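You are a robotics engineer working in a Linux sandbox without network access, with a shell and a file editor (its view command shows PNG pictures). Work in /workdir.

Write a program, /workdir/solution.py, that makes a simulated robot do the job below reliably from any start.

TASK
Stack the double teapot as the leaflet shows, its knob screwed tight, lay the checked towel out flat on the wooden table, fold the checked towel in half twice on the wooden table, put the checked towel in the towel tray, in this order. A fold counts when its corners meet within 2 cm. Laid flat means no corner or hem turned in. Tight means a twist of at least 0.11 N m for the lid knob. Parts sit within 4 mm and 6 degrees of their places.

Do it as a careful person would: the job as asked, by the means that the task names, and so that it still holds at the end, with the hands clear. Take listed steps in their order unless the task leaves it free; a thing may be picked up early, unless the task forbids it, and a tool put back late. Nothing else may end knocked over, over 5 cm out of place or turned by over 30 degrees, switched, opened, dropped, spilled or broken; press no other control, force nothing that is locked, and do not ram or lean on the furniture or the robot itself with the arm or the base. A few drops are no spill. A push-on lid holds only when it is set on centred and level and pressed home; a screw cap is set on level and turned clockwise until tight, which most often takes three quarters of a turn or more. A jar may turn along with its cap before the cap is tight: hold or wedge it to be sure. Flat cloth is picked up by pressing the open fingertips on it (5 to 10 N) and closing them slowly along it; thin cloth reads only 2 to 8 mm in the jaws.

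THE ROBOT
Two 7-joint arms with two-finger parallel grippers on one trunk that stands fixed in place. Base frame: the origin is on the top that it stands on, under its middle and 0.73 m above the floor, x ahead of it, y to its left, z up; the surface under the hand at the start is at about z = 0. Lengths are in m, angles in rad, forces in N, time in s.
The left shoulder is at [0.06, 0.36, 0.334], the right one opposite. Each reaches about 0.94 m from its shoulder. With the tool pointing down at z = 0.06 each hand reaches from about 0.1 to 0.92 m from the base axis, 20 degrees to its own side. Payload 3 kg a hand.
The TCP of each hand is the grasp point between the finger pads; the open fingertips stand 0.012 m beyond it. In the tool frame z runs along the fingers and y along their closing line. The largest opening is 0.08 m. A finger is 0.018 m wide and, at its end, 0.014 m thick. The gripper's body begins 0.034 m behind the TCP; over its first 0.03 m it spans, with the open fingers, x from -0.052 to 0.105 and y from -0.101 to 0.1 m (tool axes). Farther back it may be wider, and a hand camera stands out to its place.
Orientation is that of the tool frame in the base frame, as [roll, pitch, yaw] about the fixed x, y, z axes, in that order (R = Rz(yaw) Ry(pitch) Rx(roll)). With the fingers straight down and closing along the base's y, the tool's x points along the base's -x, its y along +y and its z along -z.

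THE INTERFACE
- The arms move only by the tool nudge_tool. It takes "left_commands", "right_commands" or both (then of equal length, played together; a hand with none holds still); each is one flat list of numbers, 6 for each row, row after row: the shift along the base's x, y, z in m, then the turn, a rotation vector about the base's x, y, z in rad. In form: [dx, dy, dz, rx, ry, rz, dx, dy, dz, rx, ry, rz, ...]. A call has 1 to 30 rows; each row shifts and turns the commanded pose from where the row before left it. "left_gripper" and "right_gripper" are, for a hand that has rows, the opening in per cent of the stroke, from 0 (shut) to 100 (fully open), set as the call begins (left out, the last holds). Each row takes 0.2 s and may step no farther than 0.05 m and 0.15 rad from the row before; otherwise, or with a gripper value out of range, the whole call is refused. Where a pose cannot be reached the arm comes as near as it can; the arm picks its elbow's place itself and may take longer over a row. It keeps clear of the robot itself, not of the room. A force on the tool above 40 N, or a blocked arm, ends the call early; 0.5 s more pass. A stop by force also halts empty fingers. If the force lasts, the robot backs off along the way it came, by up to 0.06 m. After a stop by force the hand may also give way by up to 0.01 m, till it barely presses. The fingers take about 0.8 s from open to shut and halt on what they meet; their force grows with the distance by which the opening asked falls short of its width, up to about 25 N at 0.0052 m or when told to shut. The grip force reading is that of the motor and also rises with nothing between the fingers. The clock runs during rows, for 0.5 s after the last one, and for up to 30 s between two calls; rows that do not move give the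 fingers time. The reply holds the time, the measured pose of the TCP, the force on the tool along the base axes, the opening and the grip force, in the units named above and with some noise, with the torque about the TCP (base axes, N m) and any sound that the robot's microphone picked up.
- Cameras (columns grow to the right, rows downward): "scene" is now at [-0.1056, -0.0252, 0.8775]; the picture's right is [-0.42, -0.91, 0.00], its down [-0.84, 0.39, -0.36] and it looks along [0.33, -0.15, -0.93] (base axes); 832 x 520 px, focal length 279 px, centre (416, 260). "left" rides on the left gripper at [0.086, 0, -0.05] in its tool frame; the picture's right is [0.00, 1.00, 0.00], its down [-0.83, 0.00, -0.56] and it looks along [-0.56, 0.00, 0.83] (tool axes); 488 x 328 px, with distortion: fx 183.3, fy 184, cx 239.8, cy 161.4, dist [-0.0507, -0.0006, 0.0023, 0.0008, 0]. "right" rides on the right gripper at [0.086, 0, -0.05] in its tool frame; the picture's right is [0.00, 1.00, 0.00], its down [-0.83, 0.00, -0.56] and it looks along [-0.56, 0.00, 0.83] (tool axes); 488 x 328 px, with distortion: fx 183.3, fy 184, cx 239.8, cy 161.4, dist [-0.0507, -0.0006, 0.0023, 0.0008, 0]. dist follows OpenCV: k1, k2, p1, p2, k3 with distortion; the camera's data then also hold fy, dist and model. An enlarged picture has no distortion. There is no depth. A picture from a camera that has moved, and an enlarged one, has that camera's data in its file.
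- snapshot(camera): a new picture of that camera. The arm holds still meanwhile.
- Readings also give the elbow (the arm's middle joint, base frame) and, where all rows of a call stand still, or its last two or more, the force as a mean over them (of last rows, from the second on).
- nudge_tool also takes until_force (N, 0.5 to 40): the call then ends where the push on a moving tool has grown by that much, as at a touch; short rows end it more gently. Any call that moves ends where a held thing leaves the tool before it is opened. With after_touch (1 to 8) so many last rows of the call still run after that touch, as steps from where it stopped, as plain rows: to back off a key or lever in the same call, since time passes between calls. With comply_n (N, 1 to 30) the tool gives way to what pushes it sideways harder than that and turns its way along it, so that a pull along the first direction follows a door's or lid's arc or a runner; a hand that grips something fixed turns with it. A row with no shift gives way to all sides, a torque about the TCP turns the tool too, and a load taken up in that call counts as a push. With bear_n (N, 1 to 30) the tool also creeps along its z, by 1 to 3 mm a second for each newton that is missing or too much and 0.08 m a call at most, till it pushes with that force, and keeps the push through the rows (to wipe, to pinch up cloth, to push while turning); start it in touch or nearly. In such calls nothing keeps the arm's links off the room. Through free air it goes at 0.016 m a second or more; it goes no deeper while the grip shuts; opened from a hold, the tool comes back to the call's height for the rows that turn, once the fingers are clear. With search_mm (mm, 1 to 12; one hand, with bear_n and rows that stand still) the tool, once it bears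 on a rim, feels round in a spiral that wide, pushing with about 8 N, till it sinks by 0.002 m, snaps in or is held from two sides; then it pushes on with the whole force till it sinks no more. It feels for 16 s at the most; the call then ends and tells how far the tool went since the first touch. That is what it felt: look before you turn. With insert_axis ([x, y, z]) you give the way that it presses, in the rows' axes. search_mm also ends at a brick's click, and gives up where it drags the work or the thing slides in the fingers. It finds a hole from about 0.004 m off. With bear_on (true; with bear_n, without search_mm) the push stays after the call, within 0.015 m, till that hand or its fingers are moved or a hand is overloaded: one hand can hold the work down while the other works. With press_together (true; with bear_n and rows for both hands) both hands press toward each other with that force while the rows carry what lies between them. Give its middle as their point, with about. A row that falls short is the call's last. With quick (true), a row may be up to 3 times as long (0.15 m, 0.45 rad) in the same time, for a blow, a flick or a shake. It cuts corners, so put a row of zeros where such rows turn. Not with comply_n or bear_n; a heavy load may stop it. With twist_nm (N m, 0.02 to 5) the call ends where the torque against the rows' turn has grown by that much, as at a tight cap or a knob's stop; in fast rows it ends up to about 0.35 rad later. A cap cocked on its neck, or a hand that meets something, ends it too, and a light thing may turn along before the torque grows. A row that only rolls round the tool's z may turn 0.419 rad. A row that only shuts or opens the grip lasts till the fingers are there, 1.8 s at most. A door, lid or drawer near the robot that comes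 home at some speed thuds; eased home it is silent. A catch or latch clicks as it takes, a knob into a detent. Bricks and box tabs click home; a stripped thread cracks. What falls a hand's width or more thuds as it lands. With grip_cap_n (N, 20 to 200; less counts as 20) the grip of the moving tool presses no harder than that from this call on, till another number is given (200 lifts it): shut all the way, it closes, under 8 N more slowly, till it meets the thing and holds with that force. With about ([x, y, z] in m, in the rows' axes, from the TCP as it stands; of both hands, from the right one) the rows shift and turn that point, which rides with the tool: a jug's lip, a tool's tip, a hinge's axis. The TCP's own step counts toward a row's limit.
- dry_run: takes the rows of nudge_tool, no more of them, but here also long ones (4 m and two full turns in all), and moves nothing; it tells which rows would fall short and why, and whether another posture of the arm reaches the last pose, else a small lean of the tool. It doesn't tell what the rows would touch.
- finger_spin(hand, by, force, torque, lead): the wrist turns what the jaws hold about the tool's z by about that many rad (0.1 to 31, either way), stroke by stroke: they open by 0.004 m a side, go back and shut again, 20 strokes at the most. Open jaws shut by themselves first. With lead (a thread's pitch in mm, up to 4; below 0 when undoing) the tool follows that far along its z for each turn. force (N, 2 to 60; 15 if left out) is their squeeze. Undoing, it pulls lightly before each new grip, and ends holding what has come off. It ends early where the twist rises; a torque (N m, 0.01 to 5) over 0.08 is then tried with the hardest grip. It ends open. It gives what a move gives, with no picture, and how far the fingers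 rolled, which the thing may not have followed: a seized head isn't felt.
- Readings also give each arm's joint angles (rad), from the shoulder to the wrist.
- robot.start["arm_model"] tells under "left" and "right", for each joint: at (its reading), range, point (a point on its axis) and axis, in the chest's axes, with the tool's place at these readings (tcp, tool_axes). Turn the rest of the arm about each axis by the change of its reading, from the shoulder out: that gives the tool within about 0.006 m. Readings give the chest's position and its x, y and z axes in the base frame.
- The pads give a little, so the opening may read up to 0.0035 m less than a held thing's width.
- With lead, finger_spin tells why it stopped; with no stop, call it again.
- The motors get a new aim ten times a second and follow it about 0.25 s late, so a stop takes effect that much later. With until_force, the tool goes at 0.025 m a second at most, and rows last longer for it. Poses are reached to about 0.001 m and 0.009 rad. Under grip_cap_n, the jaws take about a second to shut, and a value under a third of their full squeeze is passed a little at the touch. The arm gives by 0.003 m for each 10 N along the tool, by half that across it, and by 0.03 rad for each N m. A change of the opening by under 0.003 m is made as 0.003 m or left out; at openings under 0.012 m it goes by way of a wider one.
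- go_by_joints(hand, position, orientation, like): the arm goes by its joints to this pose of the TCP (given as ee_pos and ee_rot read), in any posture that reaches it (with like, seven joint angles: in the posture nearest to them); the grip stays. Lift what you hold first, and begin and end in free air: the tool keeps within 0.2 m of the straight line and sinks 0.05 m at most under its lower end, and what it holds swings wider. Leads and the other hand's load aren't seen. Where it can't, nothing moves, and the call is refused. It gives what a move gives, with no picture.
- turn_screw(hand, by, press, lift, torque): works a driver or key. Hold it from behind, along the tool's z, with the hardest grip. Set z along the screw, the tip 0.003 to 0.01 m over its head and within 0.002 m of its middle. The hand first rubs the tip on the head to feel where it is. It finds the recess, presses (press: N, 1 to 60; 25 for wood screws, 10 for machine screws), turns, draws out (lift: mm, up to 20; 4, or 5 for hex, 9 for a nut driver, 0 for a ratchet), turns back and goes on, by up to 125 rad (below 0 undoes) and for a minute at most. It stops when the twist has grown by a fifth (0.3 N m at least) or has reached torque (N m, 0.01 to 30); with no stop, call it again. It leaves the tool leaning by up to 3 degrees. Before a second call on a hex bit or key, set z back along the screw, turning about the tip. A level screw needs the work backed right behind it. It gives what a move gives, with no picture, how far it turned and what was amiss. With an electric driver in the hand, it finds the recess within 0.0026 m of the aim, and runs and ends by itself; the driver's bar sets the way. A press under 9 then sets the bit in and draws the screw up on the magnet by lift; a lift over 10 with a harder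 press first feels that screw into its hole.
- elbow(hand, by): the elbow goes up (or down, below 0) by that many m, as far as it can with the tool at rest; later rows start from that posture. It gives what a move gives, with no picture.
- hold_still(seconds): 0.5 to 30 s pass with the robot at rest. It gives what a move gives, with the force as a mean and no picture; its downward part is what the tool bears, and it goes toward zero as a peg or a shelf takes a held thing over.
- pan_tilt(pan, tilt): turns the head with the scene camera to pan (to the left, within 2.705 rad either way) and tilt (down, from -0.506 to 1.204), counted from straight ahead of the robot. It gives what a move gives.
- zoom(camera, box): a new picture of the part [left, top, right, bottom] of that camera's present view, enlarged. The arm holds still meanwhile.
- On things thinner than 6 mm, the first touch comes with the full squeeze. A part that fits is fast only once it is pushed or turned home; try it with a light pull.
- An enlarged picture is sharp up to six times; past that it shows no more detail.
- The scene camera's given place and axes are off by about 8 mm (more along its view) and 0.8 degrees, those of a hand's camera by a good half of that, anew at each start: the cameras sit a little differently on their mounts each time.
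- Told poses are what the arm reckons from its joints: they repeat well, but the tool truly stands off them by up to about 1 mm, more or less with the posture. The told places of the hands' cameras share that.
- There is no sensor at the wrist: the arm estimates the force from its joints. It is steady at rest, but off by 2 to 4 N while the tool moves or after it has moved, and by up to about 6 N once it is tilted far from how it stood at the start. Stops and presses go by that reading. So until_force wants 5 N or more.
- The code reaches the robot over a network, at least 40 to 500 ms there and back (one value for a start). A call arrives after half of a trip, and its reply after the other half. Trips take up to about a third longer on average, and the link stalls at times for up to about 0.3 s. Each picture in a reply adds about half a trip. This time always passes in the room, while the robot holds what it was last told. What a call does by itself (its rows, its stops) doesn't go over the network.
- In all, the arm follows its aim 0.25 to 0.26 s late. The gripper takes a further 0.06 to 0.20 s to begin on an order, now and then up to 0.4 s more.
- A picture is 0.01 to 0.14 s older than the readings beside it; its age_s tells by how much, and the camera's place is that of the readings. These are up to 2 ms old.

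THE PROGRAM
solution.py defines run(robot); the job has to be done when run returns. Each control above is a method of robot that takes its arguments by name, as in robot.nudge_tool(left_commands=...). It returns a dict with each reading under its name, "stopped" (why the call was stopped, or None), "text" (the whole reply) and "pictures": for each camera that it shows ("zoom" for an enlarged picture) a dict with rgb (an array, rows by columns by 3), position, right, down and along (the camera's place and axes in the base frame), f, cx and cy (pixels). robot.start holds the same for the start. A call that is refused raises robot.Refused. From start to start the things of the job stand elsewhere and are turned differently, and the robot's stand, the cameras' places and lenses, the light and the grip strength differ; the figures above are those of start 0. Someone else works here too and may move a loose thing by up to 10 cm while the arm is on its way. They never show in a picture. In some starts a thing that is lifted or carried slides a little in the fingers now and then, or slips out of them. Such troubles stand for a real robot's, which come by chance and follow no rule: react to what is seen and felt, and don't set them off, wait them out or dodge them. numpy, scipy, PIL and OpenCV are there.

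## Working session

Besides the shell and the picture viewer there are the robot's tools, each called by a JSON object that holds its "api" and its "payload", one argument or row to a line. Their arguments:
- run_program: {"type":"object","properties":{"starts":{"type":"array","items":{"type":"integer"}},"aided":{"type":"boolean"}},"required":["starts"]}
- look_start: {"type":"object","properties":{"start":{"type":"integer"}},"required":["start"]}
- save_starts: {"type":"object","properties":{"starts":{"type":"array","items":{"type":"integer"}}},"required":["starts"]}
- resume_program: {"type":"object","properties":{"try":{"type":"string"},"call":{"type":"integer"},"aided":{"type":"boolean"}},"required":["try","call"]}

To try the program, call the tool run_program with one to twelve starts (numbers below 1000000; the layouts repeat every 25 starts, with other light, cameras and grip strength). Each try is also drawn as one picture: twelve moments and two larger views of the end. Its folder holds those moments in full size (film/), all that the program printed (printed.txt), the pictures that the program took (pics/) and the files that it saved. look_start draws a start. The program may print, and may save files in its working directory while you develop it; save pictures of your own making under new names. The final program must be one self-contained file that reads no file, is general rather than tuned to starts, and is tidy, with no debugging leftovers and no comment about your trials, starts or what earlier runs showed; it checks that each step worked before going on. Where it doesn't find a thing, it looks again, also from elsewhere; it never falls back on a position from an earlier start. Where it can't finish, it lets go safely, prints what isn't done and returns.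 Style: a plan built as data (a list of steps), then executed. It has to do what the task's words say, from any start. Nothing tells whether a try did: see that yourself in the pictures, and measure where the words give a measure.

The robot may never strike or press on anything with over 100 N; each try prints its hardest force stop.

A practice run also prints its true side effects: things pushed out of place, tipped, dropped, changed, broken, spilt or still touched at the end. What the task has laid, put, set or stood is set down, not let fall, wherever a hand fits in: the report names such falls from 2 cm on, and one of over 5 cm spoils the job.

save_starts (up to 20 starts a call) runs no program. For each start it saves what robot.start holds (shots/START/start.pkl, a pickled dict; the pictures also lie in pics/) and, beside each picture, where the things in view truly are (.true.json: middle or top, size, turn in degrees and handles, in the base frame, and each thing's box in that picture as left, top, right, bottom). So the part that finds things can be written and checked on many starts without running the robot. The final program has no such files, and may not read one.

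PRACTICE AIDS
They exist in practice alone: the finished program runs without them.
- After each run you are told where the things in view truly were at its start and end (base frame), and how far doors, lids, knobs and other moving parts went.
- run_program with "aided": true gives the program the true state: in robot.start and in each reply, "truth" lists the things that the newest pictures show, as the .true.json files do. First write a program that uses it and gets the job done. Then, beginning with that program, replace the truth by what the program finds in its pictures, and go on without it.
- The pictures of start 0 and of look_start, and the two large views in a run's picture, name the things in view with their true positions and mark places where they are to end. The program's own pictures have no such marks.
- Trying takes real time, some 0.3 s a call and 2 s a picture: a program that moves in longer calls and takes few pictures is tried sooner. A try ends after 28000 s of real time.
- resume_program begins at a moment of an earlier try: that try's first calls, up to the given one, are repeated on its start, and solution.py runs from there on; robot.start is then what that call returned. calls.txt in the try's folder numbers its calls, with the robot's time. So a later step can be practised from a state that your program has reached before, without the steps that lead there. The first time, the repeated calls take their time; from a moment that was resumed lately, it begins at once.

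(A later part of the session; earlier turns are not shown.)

{"api": "run_program", "payload": {
  "starts": [100,103,107,108,118,106,115,124,120,121,111,123],
  "aided": true
}}

```text
start 100: the program ran to its end; ended at 546 s after 319 calls; force stops 1, the hardest at 40 N; side effects: none; picture: runs/175_start100/film.png
truly, at the start (base frame, m): enamel kettle middle [0.559, -0.315, 0.06], turned 45.0 degrees; enamel teapot middle [0.643, -0.446, 0.05], turned 45.0 degrees; tea strainer middle [0.757, -0.478, 0.028], turned 127.0 degrees; teapot lid middle [0.852, -0.378, 0.02], turned 0.0 degrees; knob collar middle [0.612, -0.112, 0.004], turned 166.0 degrees; lid knob middle [0.751, -0.333, 0.02], turned -158.0 degrees; checked towel middle [0.356, -0.076, 0.01], its own corners [[0.54, -0.034, 0.001], [0.321, 0.109, 0.019], [0.355, -0.083, 0.014], [0.387, -0.279, 0.002]], 59% lying open; wooden table top [0.265, -0.251, 0.0], turned 135.0 degrees; towel tray top [0.182, 0.142, 0.004], turned 123.0 degrees; teapot leaflet middle [0.471, -0.629, 0.133], turned 139.0 degrees; drying board middle [0.622, -0.339, 0.005], turned 135.0 degrees
truly, at the end (base frame, m): enamel kettle middle [0.559, -0.315, 0.06], turned 45.0 degrees; enamel teapot middle [0.561, -0.314, 0.142], turned 46.0 degrees; tea strainer middle [0.558, -0.316, 0.167], turned 62.0 degrees; teapot lid middle [0.557, -0.316, 0.207], turned -102.0 degrees; knob collar middle [0.556, -0.316, 0.213], turned 43.0 degrees; lid knob middle [0.557, -0.316, 0.227], turned 99.0 degrees; checked towel middle [0.195, 0.147, 0.009], its own corners [[0.239, 0.241, 0.013], [0.241, 0.254, 0.005], [0.251, 0.258, 0.005], [0.234, 0.245, 0.013]], 28% lying open; wooden table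 top [0.265, -0.251, 0.0], turned 135.0 degrees; towel tray top [0.195, 0.15, 0.004], turned 123.0 degrees; towel tray middle [0.195, 0.15, 0.015], turned 123.0 degrees

start 103: the program ran to its end; ended at 128 s after 66 calls; force stops 0; side effects: none; picture: runs/175_start103/film.png
truly, at the start (base frame, m): enamel kettle middle [0.605, -0.349, 0.06], turned 44.0 degrees; enamel teapot middle [0.751, -0.553, 0.04], turned -140.0 degrees; tea strainer middle [0.862, -0.429, 0.028], turned 155.0 degrees; teapot lid middle [0.804, -0.262, 0.026], turned -2.0 degrees; knob collar middle [0.852, -0.325, 0.011], turned -171.0 degrees; lid knob middle [0.54, -0.245, 0.01], turned -37.0 degrees; checked towel middle [0.377, -0.12, 0.01], its own corners [[0.563, -0.093, 0.001], [0.346, 0.078, 0.001], [0.375, -0.127, 0.012], [0.392, -0.325, 0.002]], 60% lying open; wooden table top [0.301, -0.286, 0.0], turned 135.0 degrees; towel tray top [0.204, 0.082, 0.004], turned 136.0 degrees; teapot leaflet middle [0.462, -0.656, 0.133], turned 127.0 degrees
truly, at the end (base frame, m): enamel kettle middle [0.605, -0.349, 0.06], turned 44.0 degrees; enamel teapot middle [0.751, -0.553, 0.04], turned -140.0 degrees; tea strainer middle [0.862, -0.429, 0.028], turned 155.0 degrees; teapot lid middle [0.806, -0.259, 0.025], turned -3.0 degrees; knob collar middle [0.853, -0.323, 0.01], turned -170.0 degrees; lid knob middle [0.54, -0.245, 0.01], turned -37.0 degrees; checked towel middle [0.377, -0.12, 0.01], its own corners [[0.563, -0.093, 0.001], [0.346, 0.078, 0.001], [0.375, -0.127, 0.012], [0.392, -0.325, 0.002]], 60% lying open; wooden table top [0.301, -0.286, 0.0], turned 135.0 degrees; towel tray top [0.204, 0.082, 0.004], turned 136.0 degrees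; drying board middle [0.669, -0.374, 0.005], turned 134.0 degrees

start 107: the program ran to its end; ended at 565 s after 317 calls; force stops 0; side effects: none; picture: runs/175_start107/film.png
truly, at the start (base frame, m): enamel kettle middle [0.559, -0.315, 0.06], turned 45.0 degrees; enamel teapot middle [0.687, -0.496, 0.048], turned -45.0 degrees; tea strainer middle [0.789, -0.452, 0.028], turned -60.0 degrees; teapot lid middle [0.733, -0.237, 0.03], turned 41.0 degrees; knob collar middle [0.534, -0.108, 0.004], turned -45.0 degrees; lid knob middle [0.559, -0.172, 0.01], turned 62.0 degrees; checked towel middle [0.38, -0.057, 0.01], its own corners [[0.567, -0.04, 0.001], [0.365, 0.138, 0.014], [0.378, -0.066, 0.013], [0.383, -0.262, 0.002]], 60% lying open; wooden table top [0.265, -0.251, 0.0], turned 135.0 degrees; towel tray top [0.191, 0.112, 0.004], turned 135.0 degrees; teapot leaflet middle [0.475, -0.657, 0.133], turned 127.0 degrees; drying board middle [0.622, -0.339, 0.005], turned 135.0 degrees
truly, at the end (base frame, m): enamel kettle middle [0.559, -0.315, 0.06], turned 45.0 degrees; enamel teapot middle [0.561, -0.313, 0.142], turned 44.0 degrees; tea strainer middle [0.558, -0.317, 0.167], turned -165.0 degrees; teapot lid middle [0.558, -0.317, 0.207], turned -63.0 degrees; knob collar middle [0.558, -0.317, 0.213], turned -169.0 degrees; lid knob middle [0.558, -0.317, 0.227], turned -63.0 degrees; checked towel middle [0.207, 0.122, 0.009], its own corners [[0.231, 0.236, 0.014], [0.221, 0.232, 0.005], [0.228, 0.237, 0.005], [0.227, 0.236, 0.014]], 28% lying open; wooden table top [0.265, -0.251, 0.0], turned 135.0 degrees; towel tray top [0.2, 0.122, 0.004], turned 134.0 degrees; towel tray middle [0.2, 0.122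, 0.015], turned 134.0 degrees

start 108: the program ran to its end; ended at 566 s after 336 calls; force stops 0; side effects: none; picture: runs/175_start108/film.png
truly, at the start (base frame, m): enamel kettle middle [0.559, -0.315, 0.06], turned 45.0 degrees; enamel teapot middle [0.643, -0.446, 0.05], turned 45.0 degrees; tea strainer middle [0.796, -0.44, 0.028], turned -114.0 degrees; teapot lid middle [0.777, -0.231, 0.021], turned -125.0 degrees; knob collar middle [0.536, -0.085, 0.005], turned 112.0 degrees; checked towel middle [0.393, -0.059, 0.01], its own corners [[0.577, -0.021, 0.001], [0.353, 0.137, 0.001], [0.391, -0.066, 0.012], [0.418, -0.262, 0.002]], 59% lying open; wooden table top [0.265, -0.251, 0.0], turned 135.0 degrees; towel tray top [0.192, 0.142, 0.004], turned 139.0 degrees; teapot leaflet middle [0.46, -0.613, 0.133], turned 139.0 degrees; drying board middle [0.622, -0.339, 0.005], turned 135.0 degrees
truly, at the end (base frame, m): enamel kettle middle [0.559, -0.315, 0.06], turned 45.0 degrees; enamel teapot middle [0.559, -0.312, 0.142], turned 45.0 degrees; tea strainer middle [0.556, -0.315, 0.167], turned 140.0 degrees; teapot lid middle [0.555, -0.315, 0.207], turned 98.0 degrees; knob collar middle [0.556, -0.315, 0.213], turned -22.0 degrees; lid knob middle [0.555, -0.315, 0.227], turned 32.0 degrees; checked towel middle [0.203, 0.152, 0.009], its own corners [[0.216, 0.267, 0.021], [0.211, 0.264, 0.005], [0.218, 0.269, 0.005], [0.206, 0.26, 0.02]], 27% lying open; wooden table top [0.265, -0.251, 0.0], turned 135.0 degrees; towel tray top [0.2, 0.151, 0.004], turned 139.0 degrees; towel tray middle [0.2, 0.151, 0.015], turned 139.0 degrees

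start 118: the program ran to its end; ended at 334 s after 181 calls; force stops 0; side effects: none; picture: runs/175_start118/film.png
truly, at the start (base frame, m): enamel kettle middle [0.581, -0.327, 0.06], turned 43.0 degrees; enamel teapot middle [0.721, -0.509, 0.046], turned 53.0 degrees; tea strainer middle [0.894, -0.39, 0.026], turned -139.0 degrees; teapot lid middle [0.791, -0.29, 0.03], turned 123.0 degrees; knob collar middle [0.739, -0.226, 0.014], turned -129.0 degrees; lid knob middle [0.657, -0.149, 0.02], turned 137.0 degrees; checked towel middle [0.37, -0.15, 0.01], its own corners [[0.557, -0.157, 0.001], [0.377, 0.05, 0.001], [0.367, -0.157, 0.013], [0.346, -0.354, 0.002]], 59% lying open; wooden table top [0.265, -0.251, 0.0], turned 135.0 degrees; towel tray top [0.134, 0.155, 0.004], turned 132.0 degrees; drying board middle [0.645, -0.353, 0.005], turned 133.0 degrees; teapot leaflet middle [0.49, -0.67, 0.133], turned 124.0 degrees
truly, at the end (base frame, m): enamel kettle middle [0.581, -0.327, 0.06], turned 43.0 degrees; enamel teapot middle [0.689, -0.497, 0.055], turned -7.0 degrees; tea strainer middle [0.251, -0.025, 0.028], turned 162.0 degrees; teapot lid middle [0.791, -0.29, 0.03], turned 123.0 degrees; knob collar middle [0.526, -0.075, 0.004], turned -110.0 degrees; lid knob middle [0.657, -0.149, 0.02], turned 137.0 degrees; checked towel middle [0.37, -0.15, 0.01], its own corners [[0.557, -0.157, 0.001], [0.377, 0.05, 0.001], [0.367, -0.157, 0.013], [0.346, -0.354, 0.002]], 59% lying open; wooden table top [0.265, -0.251, 0.0], turned 135.0 degrees; towel tray top [0.134, 0.155, 0.004], turned 132.0 degrees; towel tray middle [0.134, 0.155, 0.015], turned 132.0 degrees

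start 106: the program ran to its end; ended at 485 s after 298 calls; force stops 1, the hardest at 40 N; side effects: none; picture: runs/175_start106/film.png
truly, at the start (base frame, m): enamel kettle middle [0.559, -0.315, 0.06], turned 45.0 degrees; enamel teapot middle [0.746, -0.462, 0.045], turned 141.0 degrees; tea strainer middle [0.779, -0.324, 0.038], turned -160.0 degrees; teapot lid middle [0.716, -0.271, 0.03], turned 135.0 degrees; knob collar middle [0.638, -0.092, 0.004], turned 46.0 degrees; lid knob middle [0.743, -0.208, 0.01], turned -8.0 degrees; checked towel middle [0.325, -0.135, 0.01], its own corners [[0.512, -0.127, 0.001], [0.317, 0.065, 0.001], [0.323, -0.143, 0.013], [0.317, -0.34, 0.002]], 60% lying open; wooden table top [0.265, -0.251, 0.0], turned 135.0 degrees; towel tray top [0.171, 0.154, 0.004], turned 120.0 degrees; teapot leaflet middle [0.456, -0.608, 0.133], turned 137.0 degrees; drying board middle [0.622, -0.339, 0.005], turned 135.0 degrees
truly, at the end (base frame, m): enamel kettle middle [0.559, -0.315, 0.06], turned 45.0 degrees; enamel teapot middle [0.561, -0.313, 0.142], turned 43.0 degrees; tea strainer middle [0.559, -0.316, 0.167], turned 135.0 degrees; teapot lid middle [0.559, -0.316, 0.207], turned 34.0 degrees; knob collar middle [0.559, -0.316, 0.213], turned -78.0 degrees; lid knob middle [0.559, -0.316, 0.227], turned -130.0 degrees; checked towel middle [0.388, -0.106, 0.003], its own corners [[0.565, 0.022, 0.006], [0.306, -0.283, 0.001], [0.288, -0.297, 0.001], [0.582, -0.03, 0.001]], 57% lying open; wooden table top [0.265, -0.251, 0.0], turned 135.0 degrees; towel tray top [0.171, 0.154, 0.004], turned 120.0 degrees

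start 115: the program ran to its end; ended at 149 s after 73 calls; force stops 0; side effects: none; picture: runs/175_start115/film.png
truly, at the start (base frame, m): enamel kettle middle [0.558, -0.316, 0.06], turned 45.0 degrees; enamel teapot middle [0.643, -0.446, 0.05], turned 45.0 degrees; tea strainer middle [0.787, -0.465, 0.028], turned 79.0 degrees; teapot lid middle [0.863, -0.323, 0.021], turned -40.0 degrees; knob collar middle [0.723, -0.301, 0.014], turned -117.0 degrees; lid knob middle [0.848, -0.405, 0.01], turned 138.0 degrees; checked towel middle [0.343, -0.125, 0.01], its own corners [[0.531, -0.137, 0.001], [0.357, 0.075, 0.001], [0.34, -0.132, 0.013], [0.314, -0.327, 0.002]], 60% lying open; wooden table top [0.265, -0.251, 0.0], turned 135.0 degrees; towel tray top [0.172, 0.162, 0.004], turned 152.0 degrees; drying board middle [0.622, -0.339, 0.005], turned 135.0 degrees; teapot leaflet middle [0.463, -0.623, 0.133], turned 127.0 degrees
truly, at the end (base frame, m): enamel kettle middle [0.558, -0.316, 0.06], turned 45.0 degrees; enamel teapot middle [0.753, -0.622, 0.04], turned 41.0 degrees; tea strainer middle [0.787, -0.465, 0.028], turned 79.0 degrees; teapot lid middle [0.863, -0.323, 0.021], turned -40.0 degrees; knob collar middle [0.643, -0.254, 0.014], turned -121.0 degrees; lid knob middle [0.848, -0.405, 0.01], turned 138.0 degrees; checked towel middle [0.343, -0.125, 0.01], its own corners [[0.531, -0.137, 0.001], [0.357, 0.075, 0.001], [0.34, -0.132, 0.013], [0.314, -0.327, 0.002]], 60% lying open; wooden table top [0.265, -0.251, 0.0], turned 135.0 degrees; towel tray top [0.172, 0.162, 0.004], turned 152.0 degrees; drying board middle [0.622, -0.339, 0.005], turned 135.0 degrees; teapot leaflet middle [0.463, -0.623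, 0.133], turned 127.0 degrees

start 124: the program ran to its end; ended at 698 s after 382 calls; force stops 2, the hardest at 40 N; side effects: none; picture: runs/175_start124/film.png
truly, at the start (base frame, m): enamel kettle middle [0.372, -0.518, 0.06], turned 0.0 degrees; enamel teapot middle [0.339, -0.67, 0.05], turned 0.0 degrees; tea strainer middle [0.354, -0.771, 0.028], turned 4.0 degrees; teapot lid middle [0.553, -0.766, 0.02], turned -89.0 degrees; knob collar middle [0.473, -0.384, 0.004], turned -20.0 degrees; lid knob middle [0.588, -0.655, 0.01], turned 145.0 degrees; checked towel middle [0.376, -0.235, 0.01], its own corners [[0.526, -0.348, 0.001], [0.495, -0.074, 0.001], [0.37, -0.24, 0.013], [0.24, -0.388, 0.002]], 60% lying open; wooden table top [0.21, -0.265, 0.0], turned 90.0 degrees; towel tray top [0.37, 0.083, 0.004], turned 96.0 degrees; teapot leaflet middle [0.112, -0.716, 0.133], turned 91.0 degrees; towel tray middle [0.37, 0.083, 0.015], turned 96.0 degrees
truly, at the end (base frame, m): enamel kettle middle [0.372, -0.518, 0.06], turned 0.0 degrees; enamel teapot middle [0.375, -0.518, 0.142], turned 1.0 degrees; tea strainer middle [0.371, -0.519, 0.167], turned -15.0 degrees; teapot lid middle [0.372, -0.518, 0.207], turned 173.0 degrees; knob collar middle [0.371, -0.518, 0.213], turned -176.0 degrees; lid knob middle [0.372, -0.518, 0.227], turned 27.0 degrees; checked towel middle [0.382, 0.078, 0.008], its own corners [[0.463, 0.154, 0.011], [0.469, 0.159, 0.005], [0.48, 0.159, 0.006], [0.461, 0.156, 0.011]], 28% lying open; wooden table top [0.21, -0.265, 0.0], turned 90.0 degrees; towel tray top [0.386, 0.086, 0.004], turned 97.0 degrees; jar of coconut middle [0.495, 0.65, 0.033], turned 84.0 degrees; box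 of cocoa middle [0.38, 0.645, 0.031], turned 84.0 degrees; jar of pudding mix middle [0.515, 0.75, 0.033], turned 88.0 degrees; box of vanilla sugar middle [0.405, 0.75, 0.018], turned 88.0 degrees; box of chocolate drops middle [0.31, 0.74, 0.019], turned 88.0 degrees; towel tray middle [0.386, 0.086, 0.015], turned 97.0 degrees

start 120: the program ran to its end; ended at 827 s after 462 calls; force stops 1, the hardest at 40 N; side effects: none; picture: runs/175_start120/film.png
truly, at the start (base frame, m): enamel kettle middle [0.558, -0.316, 0.06], turned 45.0 degrees; enamel teapot middle [0.643, -0.446, 0.05], turned 45.0 degrees; tea strainer middle [0.657, -0.111, 0.032], turned -81.0 degrees; teapot lid middle [0.716, -0.271, 0.03], turned 135.0 degrees; knob collar middle [0.87, -0.397, 0.004], turned -78.0 degrees; lid knob middle [0.828, -0.282, 0.01], turned -8.0 degrees; checked towel middle [0.353, -0.118, 0.01], its own corners [[0.54, -0.094, 0.001], [0.33, 0.08, 0.001], [0.351, -0.127, 0.013], [0.363, -0.323, 0.002]], 60% lying open; wooden table top [0.265, -0.251, 0.0], turned 135.0 degrees; towel tray top [0.134, 0.15, 0.004], turned 136.0 degrees; drying board middle [0.622, -0.339, 0.005], turned 135.0 degrees; teapot leaflet middle [0.472, -0.639, 0.133], turned 145.0 degrees
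truly, at the end (base frame, m): enamel kettle middle [0.559, -0.316, 0.06], turned 45.0 degrees; enamel teapot middle [0.56, -0.314, 0.142], turned 45.0 degrees; tea strainer middle [0.557, -0.318, 0.167], turned -106.0 degrees; teapot lid middle [0.556, -0.318, 0.207], turned 66.0 degrees; knob collar middle [0.555, -0.319, 0.213], turned 135.0 degrees; lid knob middle [0.556, -0.318, 0.227], turned -117.0 degrees; checked towel middle [0.144, 0.152, 0.009], its own corners [[0.159, 0.26, 0.015], [0.161, 0.268, 0.005], [0.171, 0.273, 0.005], [0.155, 0.262, 0.014]], 28% lying open; wooden table top [0.265, -0.251, 0.0], turned 135.0 degrees; towel tray top [0.143, 0.159, 0.004], turned 136.0 degrees; towel tray middle [0.143, 0.159, 0.015], turned 136.0 degrees

start 121: the program crashed; ended at 65 s after 42 calls; force stops 0; side effects: tea pot is still touched; picture: runs/175_start121/film.png
truly, at the start (base frame, m): enamel kettle middle [0.558, -0.316, 0.06], turned 45.0 degrees; enamel teapot middle [0.764, -0.47, 0.04], turned 134.0 degrees; tea strainer middle [0.76, -0.289, 0.038], turned -24.0 degrees; teapot lid middle [0.846, -0.388, 0.02], turned 162.0 degrees; knob collar middle [0.508, -0.179, 0.004], turned 68.0 degrees; lid knob middle [0.67, -0.122, 0.01], turned -30.0 degrees; checked towel middle [0.385, -0.05, 0.01], its own corners [[0.572, -0.041, 0.001], [0.375, 0.15, 0.001], [0.383, -0.058, 0.013], [0.38, -0.255, 0.002]], 59% lying open; wooden table top [0.265, -0.251, 0.0], turned 135.0 degrees; towel tray top [0.165, 0.153, 0.004], turned 145.0 degrees; drying board middle [0.622, -0.339, 0.005], turned 135.0 degrees; teapot leaflet middle [0.444, -0.641, 0.133], turned 148.0 degrees
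truly, at the end (base frame, m): enamel kettle middle [0.559, -0.316, 0.06], turned 45.0 degrees; enamel teapot middle [0.56, -0.317, 0.173], turned 46.0 degrees; tea strainer middle [0.76, -0.289, 0.038], turned -24.0 degrees; teapot lid middle [0.846, -0.388, 0.02], turned 162.0 degrees; knob collar middle [0.508, -0.179, 0.004], turned 68.0 degrees; lid knob middle [0.67, -0.122, 0.01], turned -30.0 degrees; checked towel middle [0.385, -0.05, 0.01], its own corners [[0.572, -0.041, 0.001], [0.375, 0.15, 0.001], [0.383, -0.058, 0.013], [0.38, -0.255, 0.002]], 59% lying open; wooden table top [0.265, -0.251, 0.0], turned 135.0 degrees; towel tray top [0.165, 0.153, 0.004], turned 145.0 degrees; drying board middle [0.622, -0.339, 0.005], turned 135.0 degrees; teapot leaflet middle [0.444, -0.641, 0.133], turned 148.0 degrees
Traceback (most recent call last):
  File "solution.py", line 2306, in run
    try: _run(robot)
         ~~~~^^^^^^^
  File "solution.py", line 2114, in run
    left = carry_out(scene, PLAN)
  File "solution.py", line 2099, in carry_out
    trouble = trouble_with(scene, step.name, step.action, *step.arguments)
  File "solution.py", line 2298, in trouble_with
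    t=_trouble_with2(scene,name,action,*a)
  File "solution.py", line 2168, in trouble_with
    t0 = _N[0]; t = _trouble_with(scene, name, action, *a)
                    ~~~~~~~~~~~~~^^^^^^^^^^^^^^^^^^^^^^^^^
  File "solution.py", line 2087, in trouble_with
    action(scene, *arguments)
    ~~~~~~^^^^^^^^^^^^^^^^^^^
  File "solution.py", line 1343, in stack
    let_go(scene)
    ~~~~~~^^^^^^^
  File "solution.py", line 1197, in let_go
    set_down(scene, [goal for place in free_places(scene, scene.right.load.kind, scene.things) for goal in spun(place)])
    ~~~~~~~~^^^^^^^^^^^^^^^^^^^^^^^^^^^^^^^^^^^^^^^^^^^^^^^^^^^^^^^^^^^^^^^^^^^^^^^^^^^^^^^^^^^^^^^^^^^^^^^^^^^^^^^^^^^^
  File "solution.py", line 1186, in set_down
    cost, tool = choose_setting(scene, arm.load, goals, scene.obstacles())
                 ~~~~~~~~~~~~~~^^^^^^^^^^^^^^^^^^^^^^^^^^^^^^^^^^^^^^^^^^^
  File "solution.py", line 1105, in choose_setting
    return min(costs), tools[int(np.argmin(costs))]
           ~~~^^^^^^^
ValueError: min() iterable argument is empty

start 111: the program ran to its end; ended at 644 s after 326 calls; force stops 1, the hardest at 40 N; side effects: none; picture: runs/175_start111/film.png
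truly, at the start (base frame, m): enamel kettle middle [0.559, -0.315, 0.06], turned 45.0 degrees; enamel teapot middle [0.717, -0.501, 0.045], turned 59.0 degrees; tea strainer middle [0.799, -0.324, 0.038], turned -46.0 degrees; teapot lid middle [0.716, -0.271, 0.03], turned 135.0 degrees; knob collar middle [0.582, -0.104, 0.004], turned -157.0 degrees; lid knob middle [0.644, -0.086, 0.01], turned -67.0 degrees; checked towel middle [0.327, -0.099, 0.01], its own corners [[0.514, -0.084, 0.001], [0.316, 0.094, 0.016], [0.325, -0.108, 0.012], [0.328, -0.304, 0.002]], 60% lying open; wooden table top [0.265, -0.251, 0.0], turned 135.0 degrees; towel tray top [0.195, 0.131, 0.004], turned 128.0 degrees; teapot leaflet middle [0.407, -0.591, 0.133], turned 136.0 degrees; drying board middle [0.622, -0.339, 0.005], turned 135.0 degrees
truly, at the end (base frame, m): enamel kettle middle [0.559, -0.315, 0.06], turned 45.0 degrees; enamel teapot middle [0.562, -0.312, 0.142], turned 46.0 degrees; tea strainer middle [0.56, -0.316, 0.167], turned -26.0 degrees; teapot lid middle [0.559, -0.316, 0.207], turned 36.0 degrees; knob collar middle [0.559, -0.316, 0.213], turned 83.0 degrees; lid knob middle [0.559, -0.316, 0.227], turned 170.0 degrees; checked towel middle [0.211, 0.133, 0.008], its own corners [[0.243, 0.246, 0.01], [0.235, 0.244, 0.005], [0.241, 0.249, 0.005], [0.241, 0.247, 0.009]], 28% lying open; wooden table top [0.265, -0.251, 0.0], turned 135.0 degrees; towel tray top [0.204, 0.139, 0.004], turned 128.0 degrees; towel tray middle [0.204, 0.139, 0.015], turned 128.0 degrees

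start 123: the program ran to its end; ended at 303 s after 150 calls; force stops 0; side effects: tea strainer on the floor; picture: runs/175_start123/film.png
truly, at the start (base frame, m): enamel kettle middle [0.559, -0.315, 0.06], turned 45.0 degrees; enamel teapot middle [0.67, -0.473, 0.05], turned 134.0 degrees; tea strainer middle [0.779, -0.373, 0.038], turned -96.0 degrees; teapot lid middle [0.716, -0.271, 0.03], turned 135.0 degrees; knob collar middle [0.849, -0.328, 0.009], turned 47.0 degrees; lid knob middle [0.605, -0.122, 0.01], turned -45.0 degrees; checked towel middle [0.322, -0.095, 0.01], its own corners [[0.51, -0.102, 0.001], [0.33, 0.105, 0.002], [0.319, -0.102, 0.013], [0.298, -0.298, 0.002]], 58% lying open; wooden table top [0.265, -0.251, 0.0], turned 135.0 degrees; towel tray top [0.154, 0.147, 0.004], turned 129.0 degrees; teapot leaflet middle [0.408, -0.585, 0.133], turned 136.0 degrees; drying board middle [0.622, -0.339, 0.005], turned 135.0 degrees
truly, at the end (base frame, m): enamel kettle middle [0.559, -0.315, 0.06], turned 45.0 degrees; enamel teapot middle [0.67, -0.473, 0.05], turned 134.0 degrees; tea strainer middle [0.831, -1.013, -0.704], turned -157.0 degrees; teapot lid middle [0.716, -0.271, 0.03], turned 135.0 degrees; knob collar middle [0.849, -0.328, 0.009], turned 47.0 degrees; lid knob middle [0.605, -0.122, 0.01], turned -45.0 degrees; checked towel middle [0.322, -0.095, 0.01], its own corners [[0.51, -0.102, 0.001], [0.33, 0.105, 0.002], [0.319, -0.102, 0.013], [0.298, -0.298, 0.002]], 58% lying open; wooden table top [0.265, -0.251, 0.0], turned 135.0 degrees; towel tray top [0.154, 0.147, 0.004], turned 129.0 degrees; towel tray middle [0.154, 0.147, 0.015], turned 129.0 degrees
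```

```bash
cd /workdir && ./s3 175 30
```

```text
100 open1.0 open0.99 e+1.0 e+3.6 F1[-8,12,0][1,8,-1]w146/140 F2:18 F2:17 F2:18 TRAY 22
103 
   !move parts that would  | the collar is no longer where it was c16-22
   !move parts that would  | the fingers met something above the collar c26-36
   !move parts that would  | the fingers met something above the collar c40-50
   !move parts that would  | the fingers met something above the collar c54-64
   
106 open1.0 e-1.0 e-1.1 F1[-49,25,5][3,23,0]w142/162 
   !fold the towel once | the towel is not neatly folded once c250-275
   !fold the towel once | the towel is not lying flat c277-282
   !pull the towel square | the towel is not lying flat c282-282
    F1[-49,25,5][3,23,0]w142/161 
   !lay the towel out flat | no short side of the towel lies open c282-283
   !lay the towel out flat | no short side of the towel lies open c285-291
   !lay the towel out flat | no short side of the towel lies open c293-298
   
107 22   survey strainererr(-7.4 2.7 10.6) tilt 2/0 open1.0 open0.99 e+0.5 e+3.4 F1[-2,12,-1][1,7,0]w145/143 F2:11 TRAY 14
108 21   survey collarerr(-3.1 -4.6 12.2) tilt 4/6 open1.0 open0.98 e+0.4 e+1.0 F1[-4,13,0][1,6,0]w144/139 F2:20 TRAY 21
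111 open1.0 e+2.6 e+5.6 F1[-2,9,0][2,8,0]w145/144 F2:10 F2:9 F2:10 TRAY 9
115 22   survey strainererr(-7.4 2.8 15.3) tilt 2/0 
   !move parts that would  | the collar is no longer where it was c16-23
   !move parts that would  | no way to take the collar c27-55
   !move parts that would  | no way to take the collar c59-63
   !move parts that would  | no way to take the collar c67-71
   
118 46   survey teapoterr(-5.1 0.9 10.4) tilt 13/11 
   !move parts that would  | the strainer is no longer where it was c24-30
   !move parts that would  | the strainer is no longer where it was c34-54
   !set the teapot on the  | stopped in row 11 (right hand): the held thing left the tool; the commanded pose is now th c98-109
   !set the teapot on the  | the teapot is nowhere to be seen c113-127
   !set the teapot on the  | the teapot is nowhere to be seen c127-145
   !set the teapot on the  | the teapot is nowhere to be seen c145-163
   !set the teapot on the  | the teapot is nowhere to be seen c163-181
   
120 <call 58 meet> 
   !find the things | the right arm falls short c0-58
   !find the things | stopped in row 13 (right hand): the arm was blocked (forearm on something outside); the co c62-73
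   !set the teapot on the  | stopped in row 5 (right hand): the held thing left the tool; the commanded pose is now the c136-147
    open1.0 open0.99 e+0.5 e-1.0 F1[-8,12,0][2,6,0]w144/140 F2:21 F2:19 TRAY 21
121 
123 
   !move parts that would  | stopped in row 1 (right hand): the held thing left the tool; the commanded pose is now the c16-31
    <call 72 meet> 
   !move parts that would  | the right arm falls short c35-72
    <call 110 meet> 
   !move parts that would  | the right arm falls short c76-110
    <call 148 meet> 
   !move parts that would  | the right arm falls short c114-148
   
124 
   !put the collar on the  | the collar does not go into its place c83-113
   !lay the towel out flat | a corner of the towel is not where it should be c218-229
    open1.0 e+1.1 e+2.7 F1[-2,12,1][1,9,0]w146/143 F2:19 F2:18 TRAY 19
```

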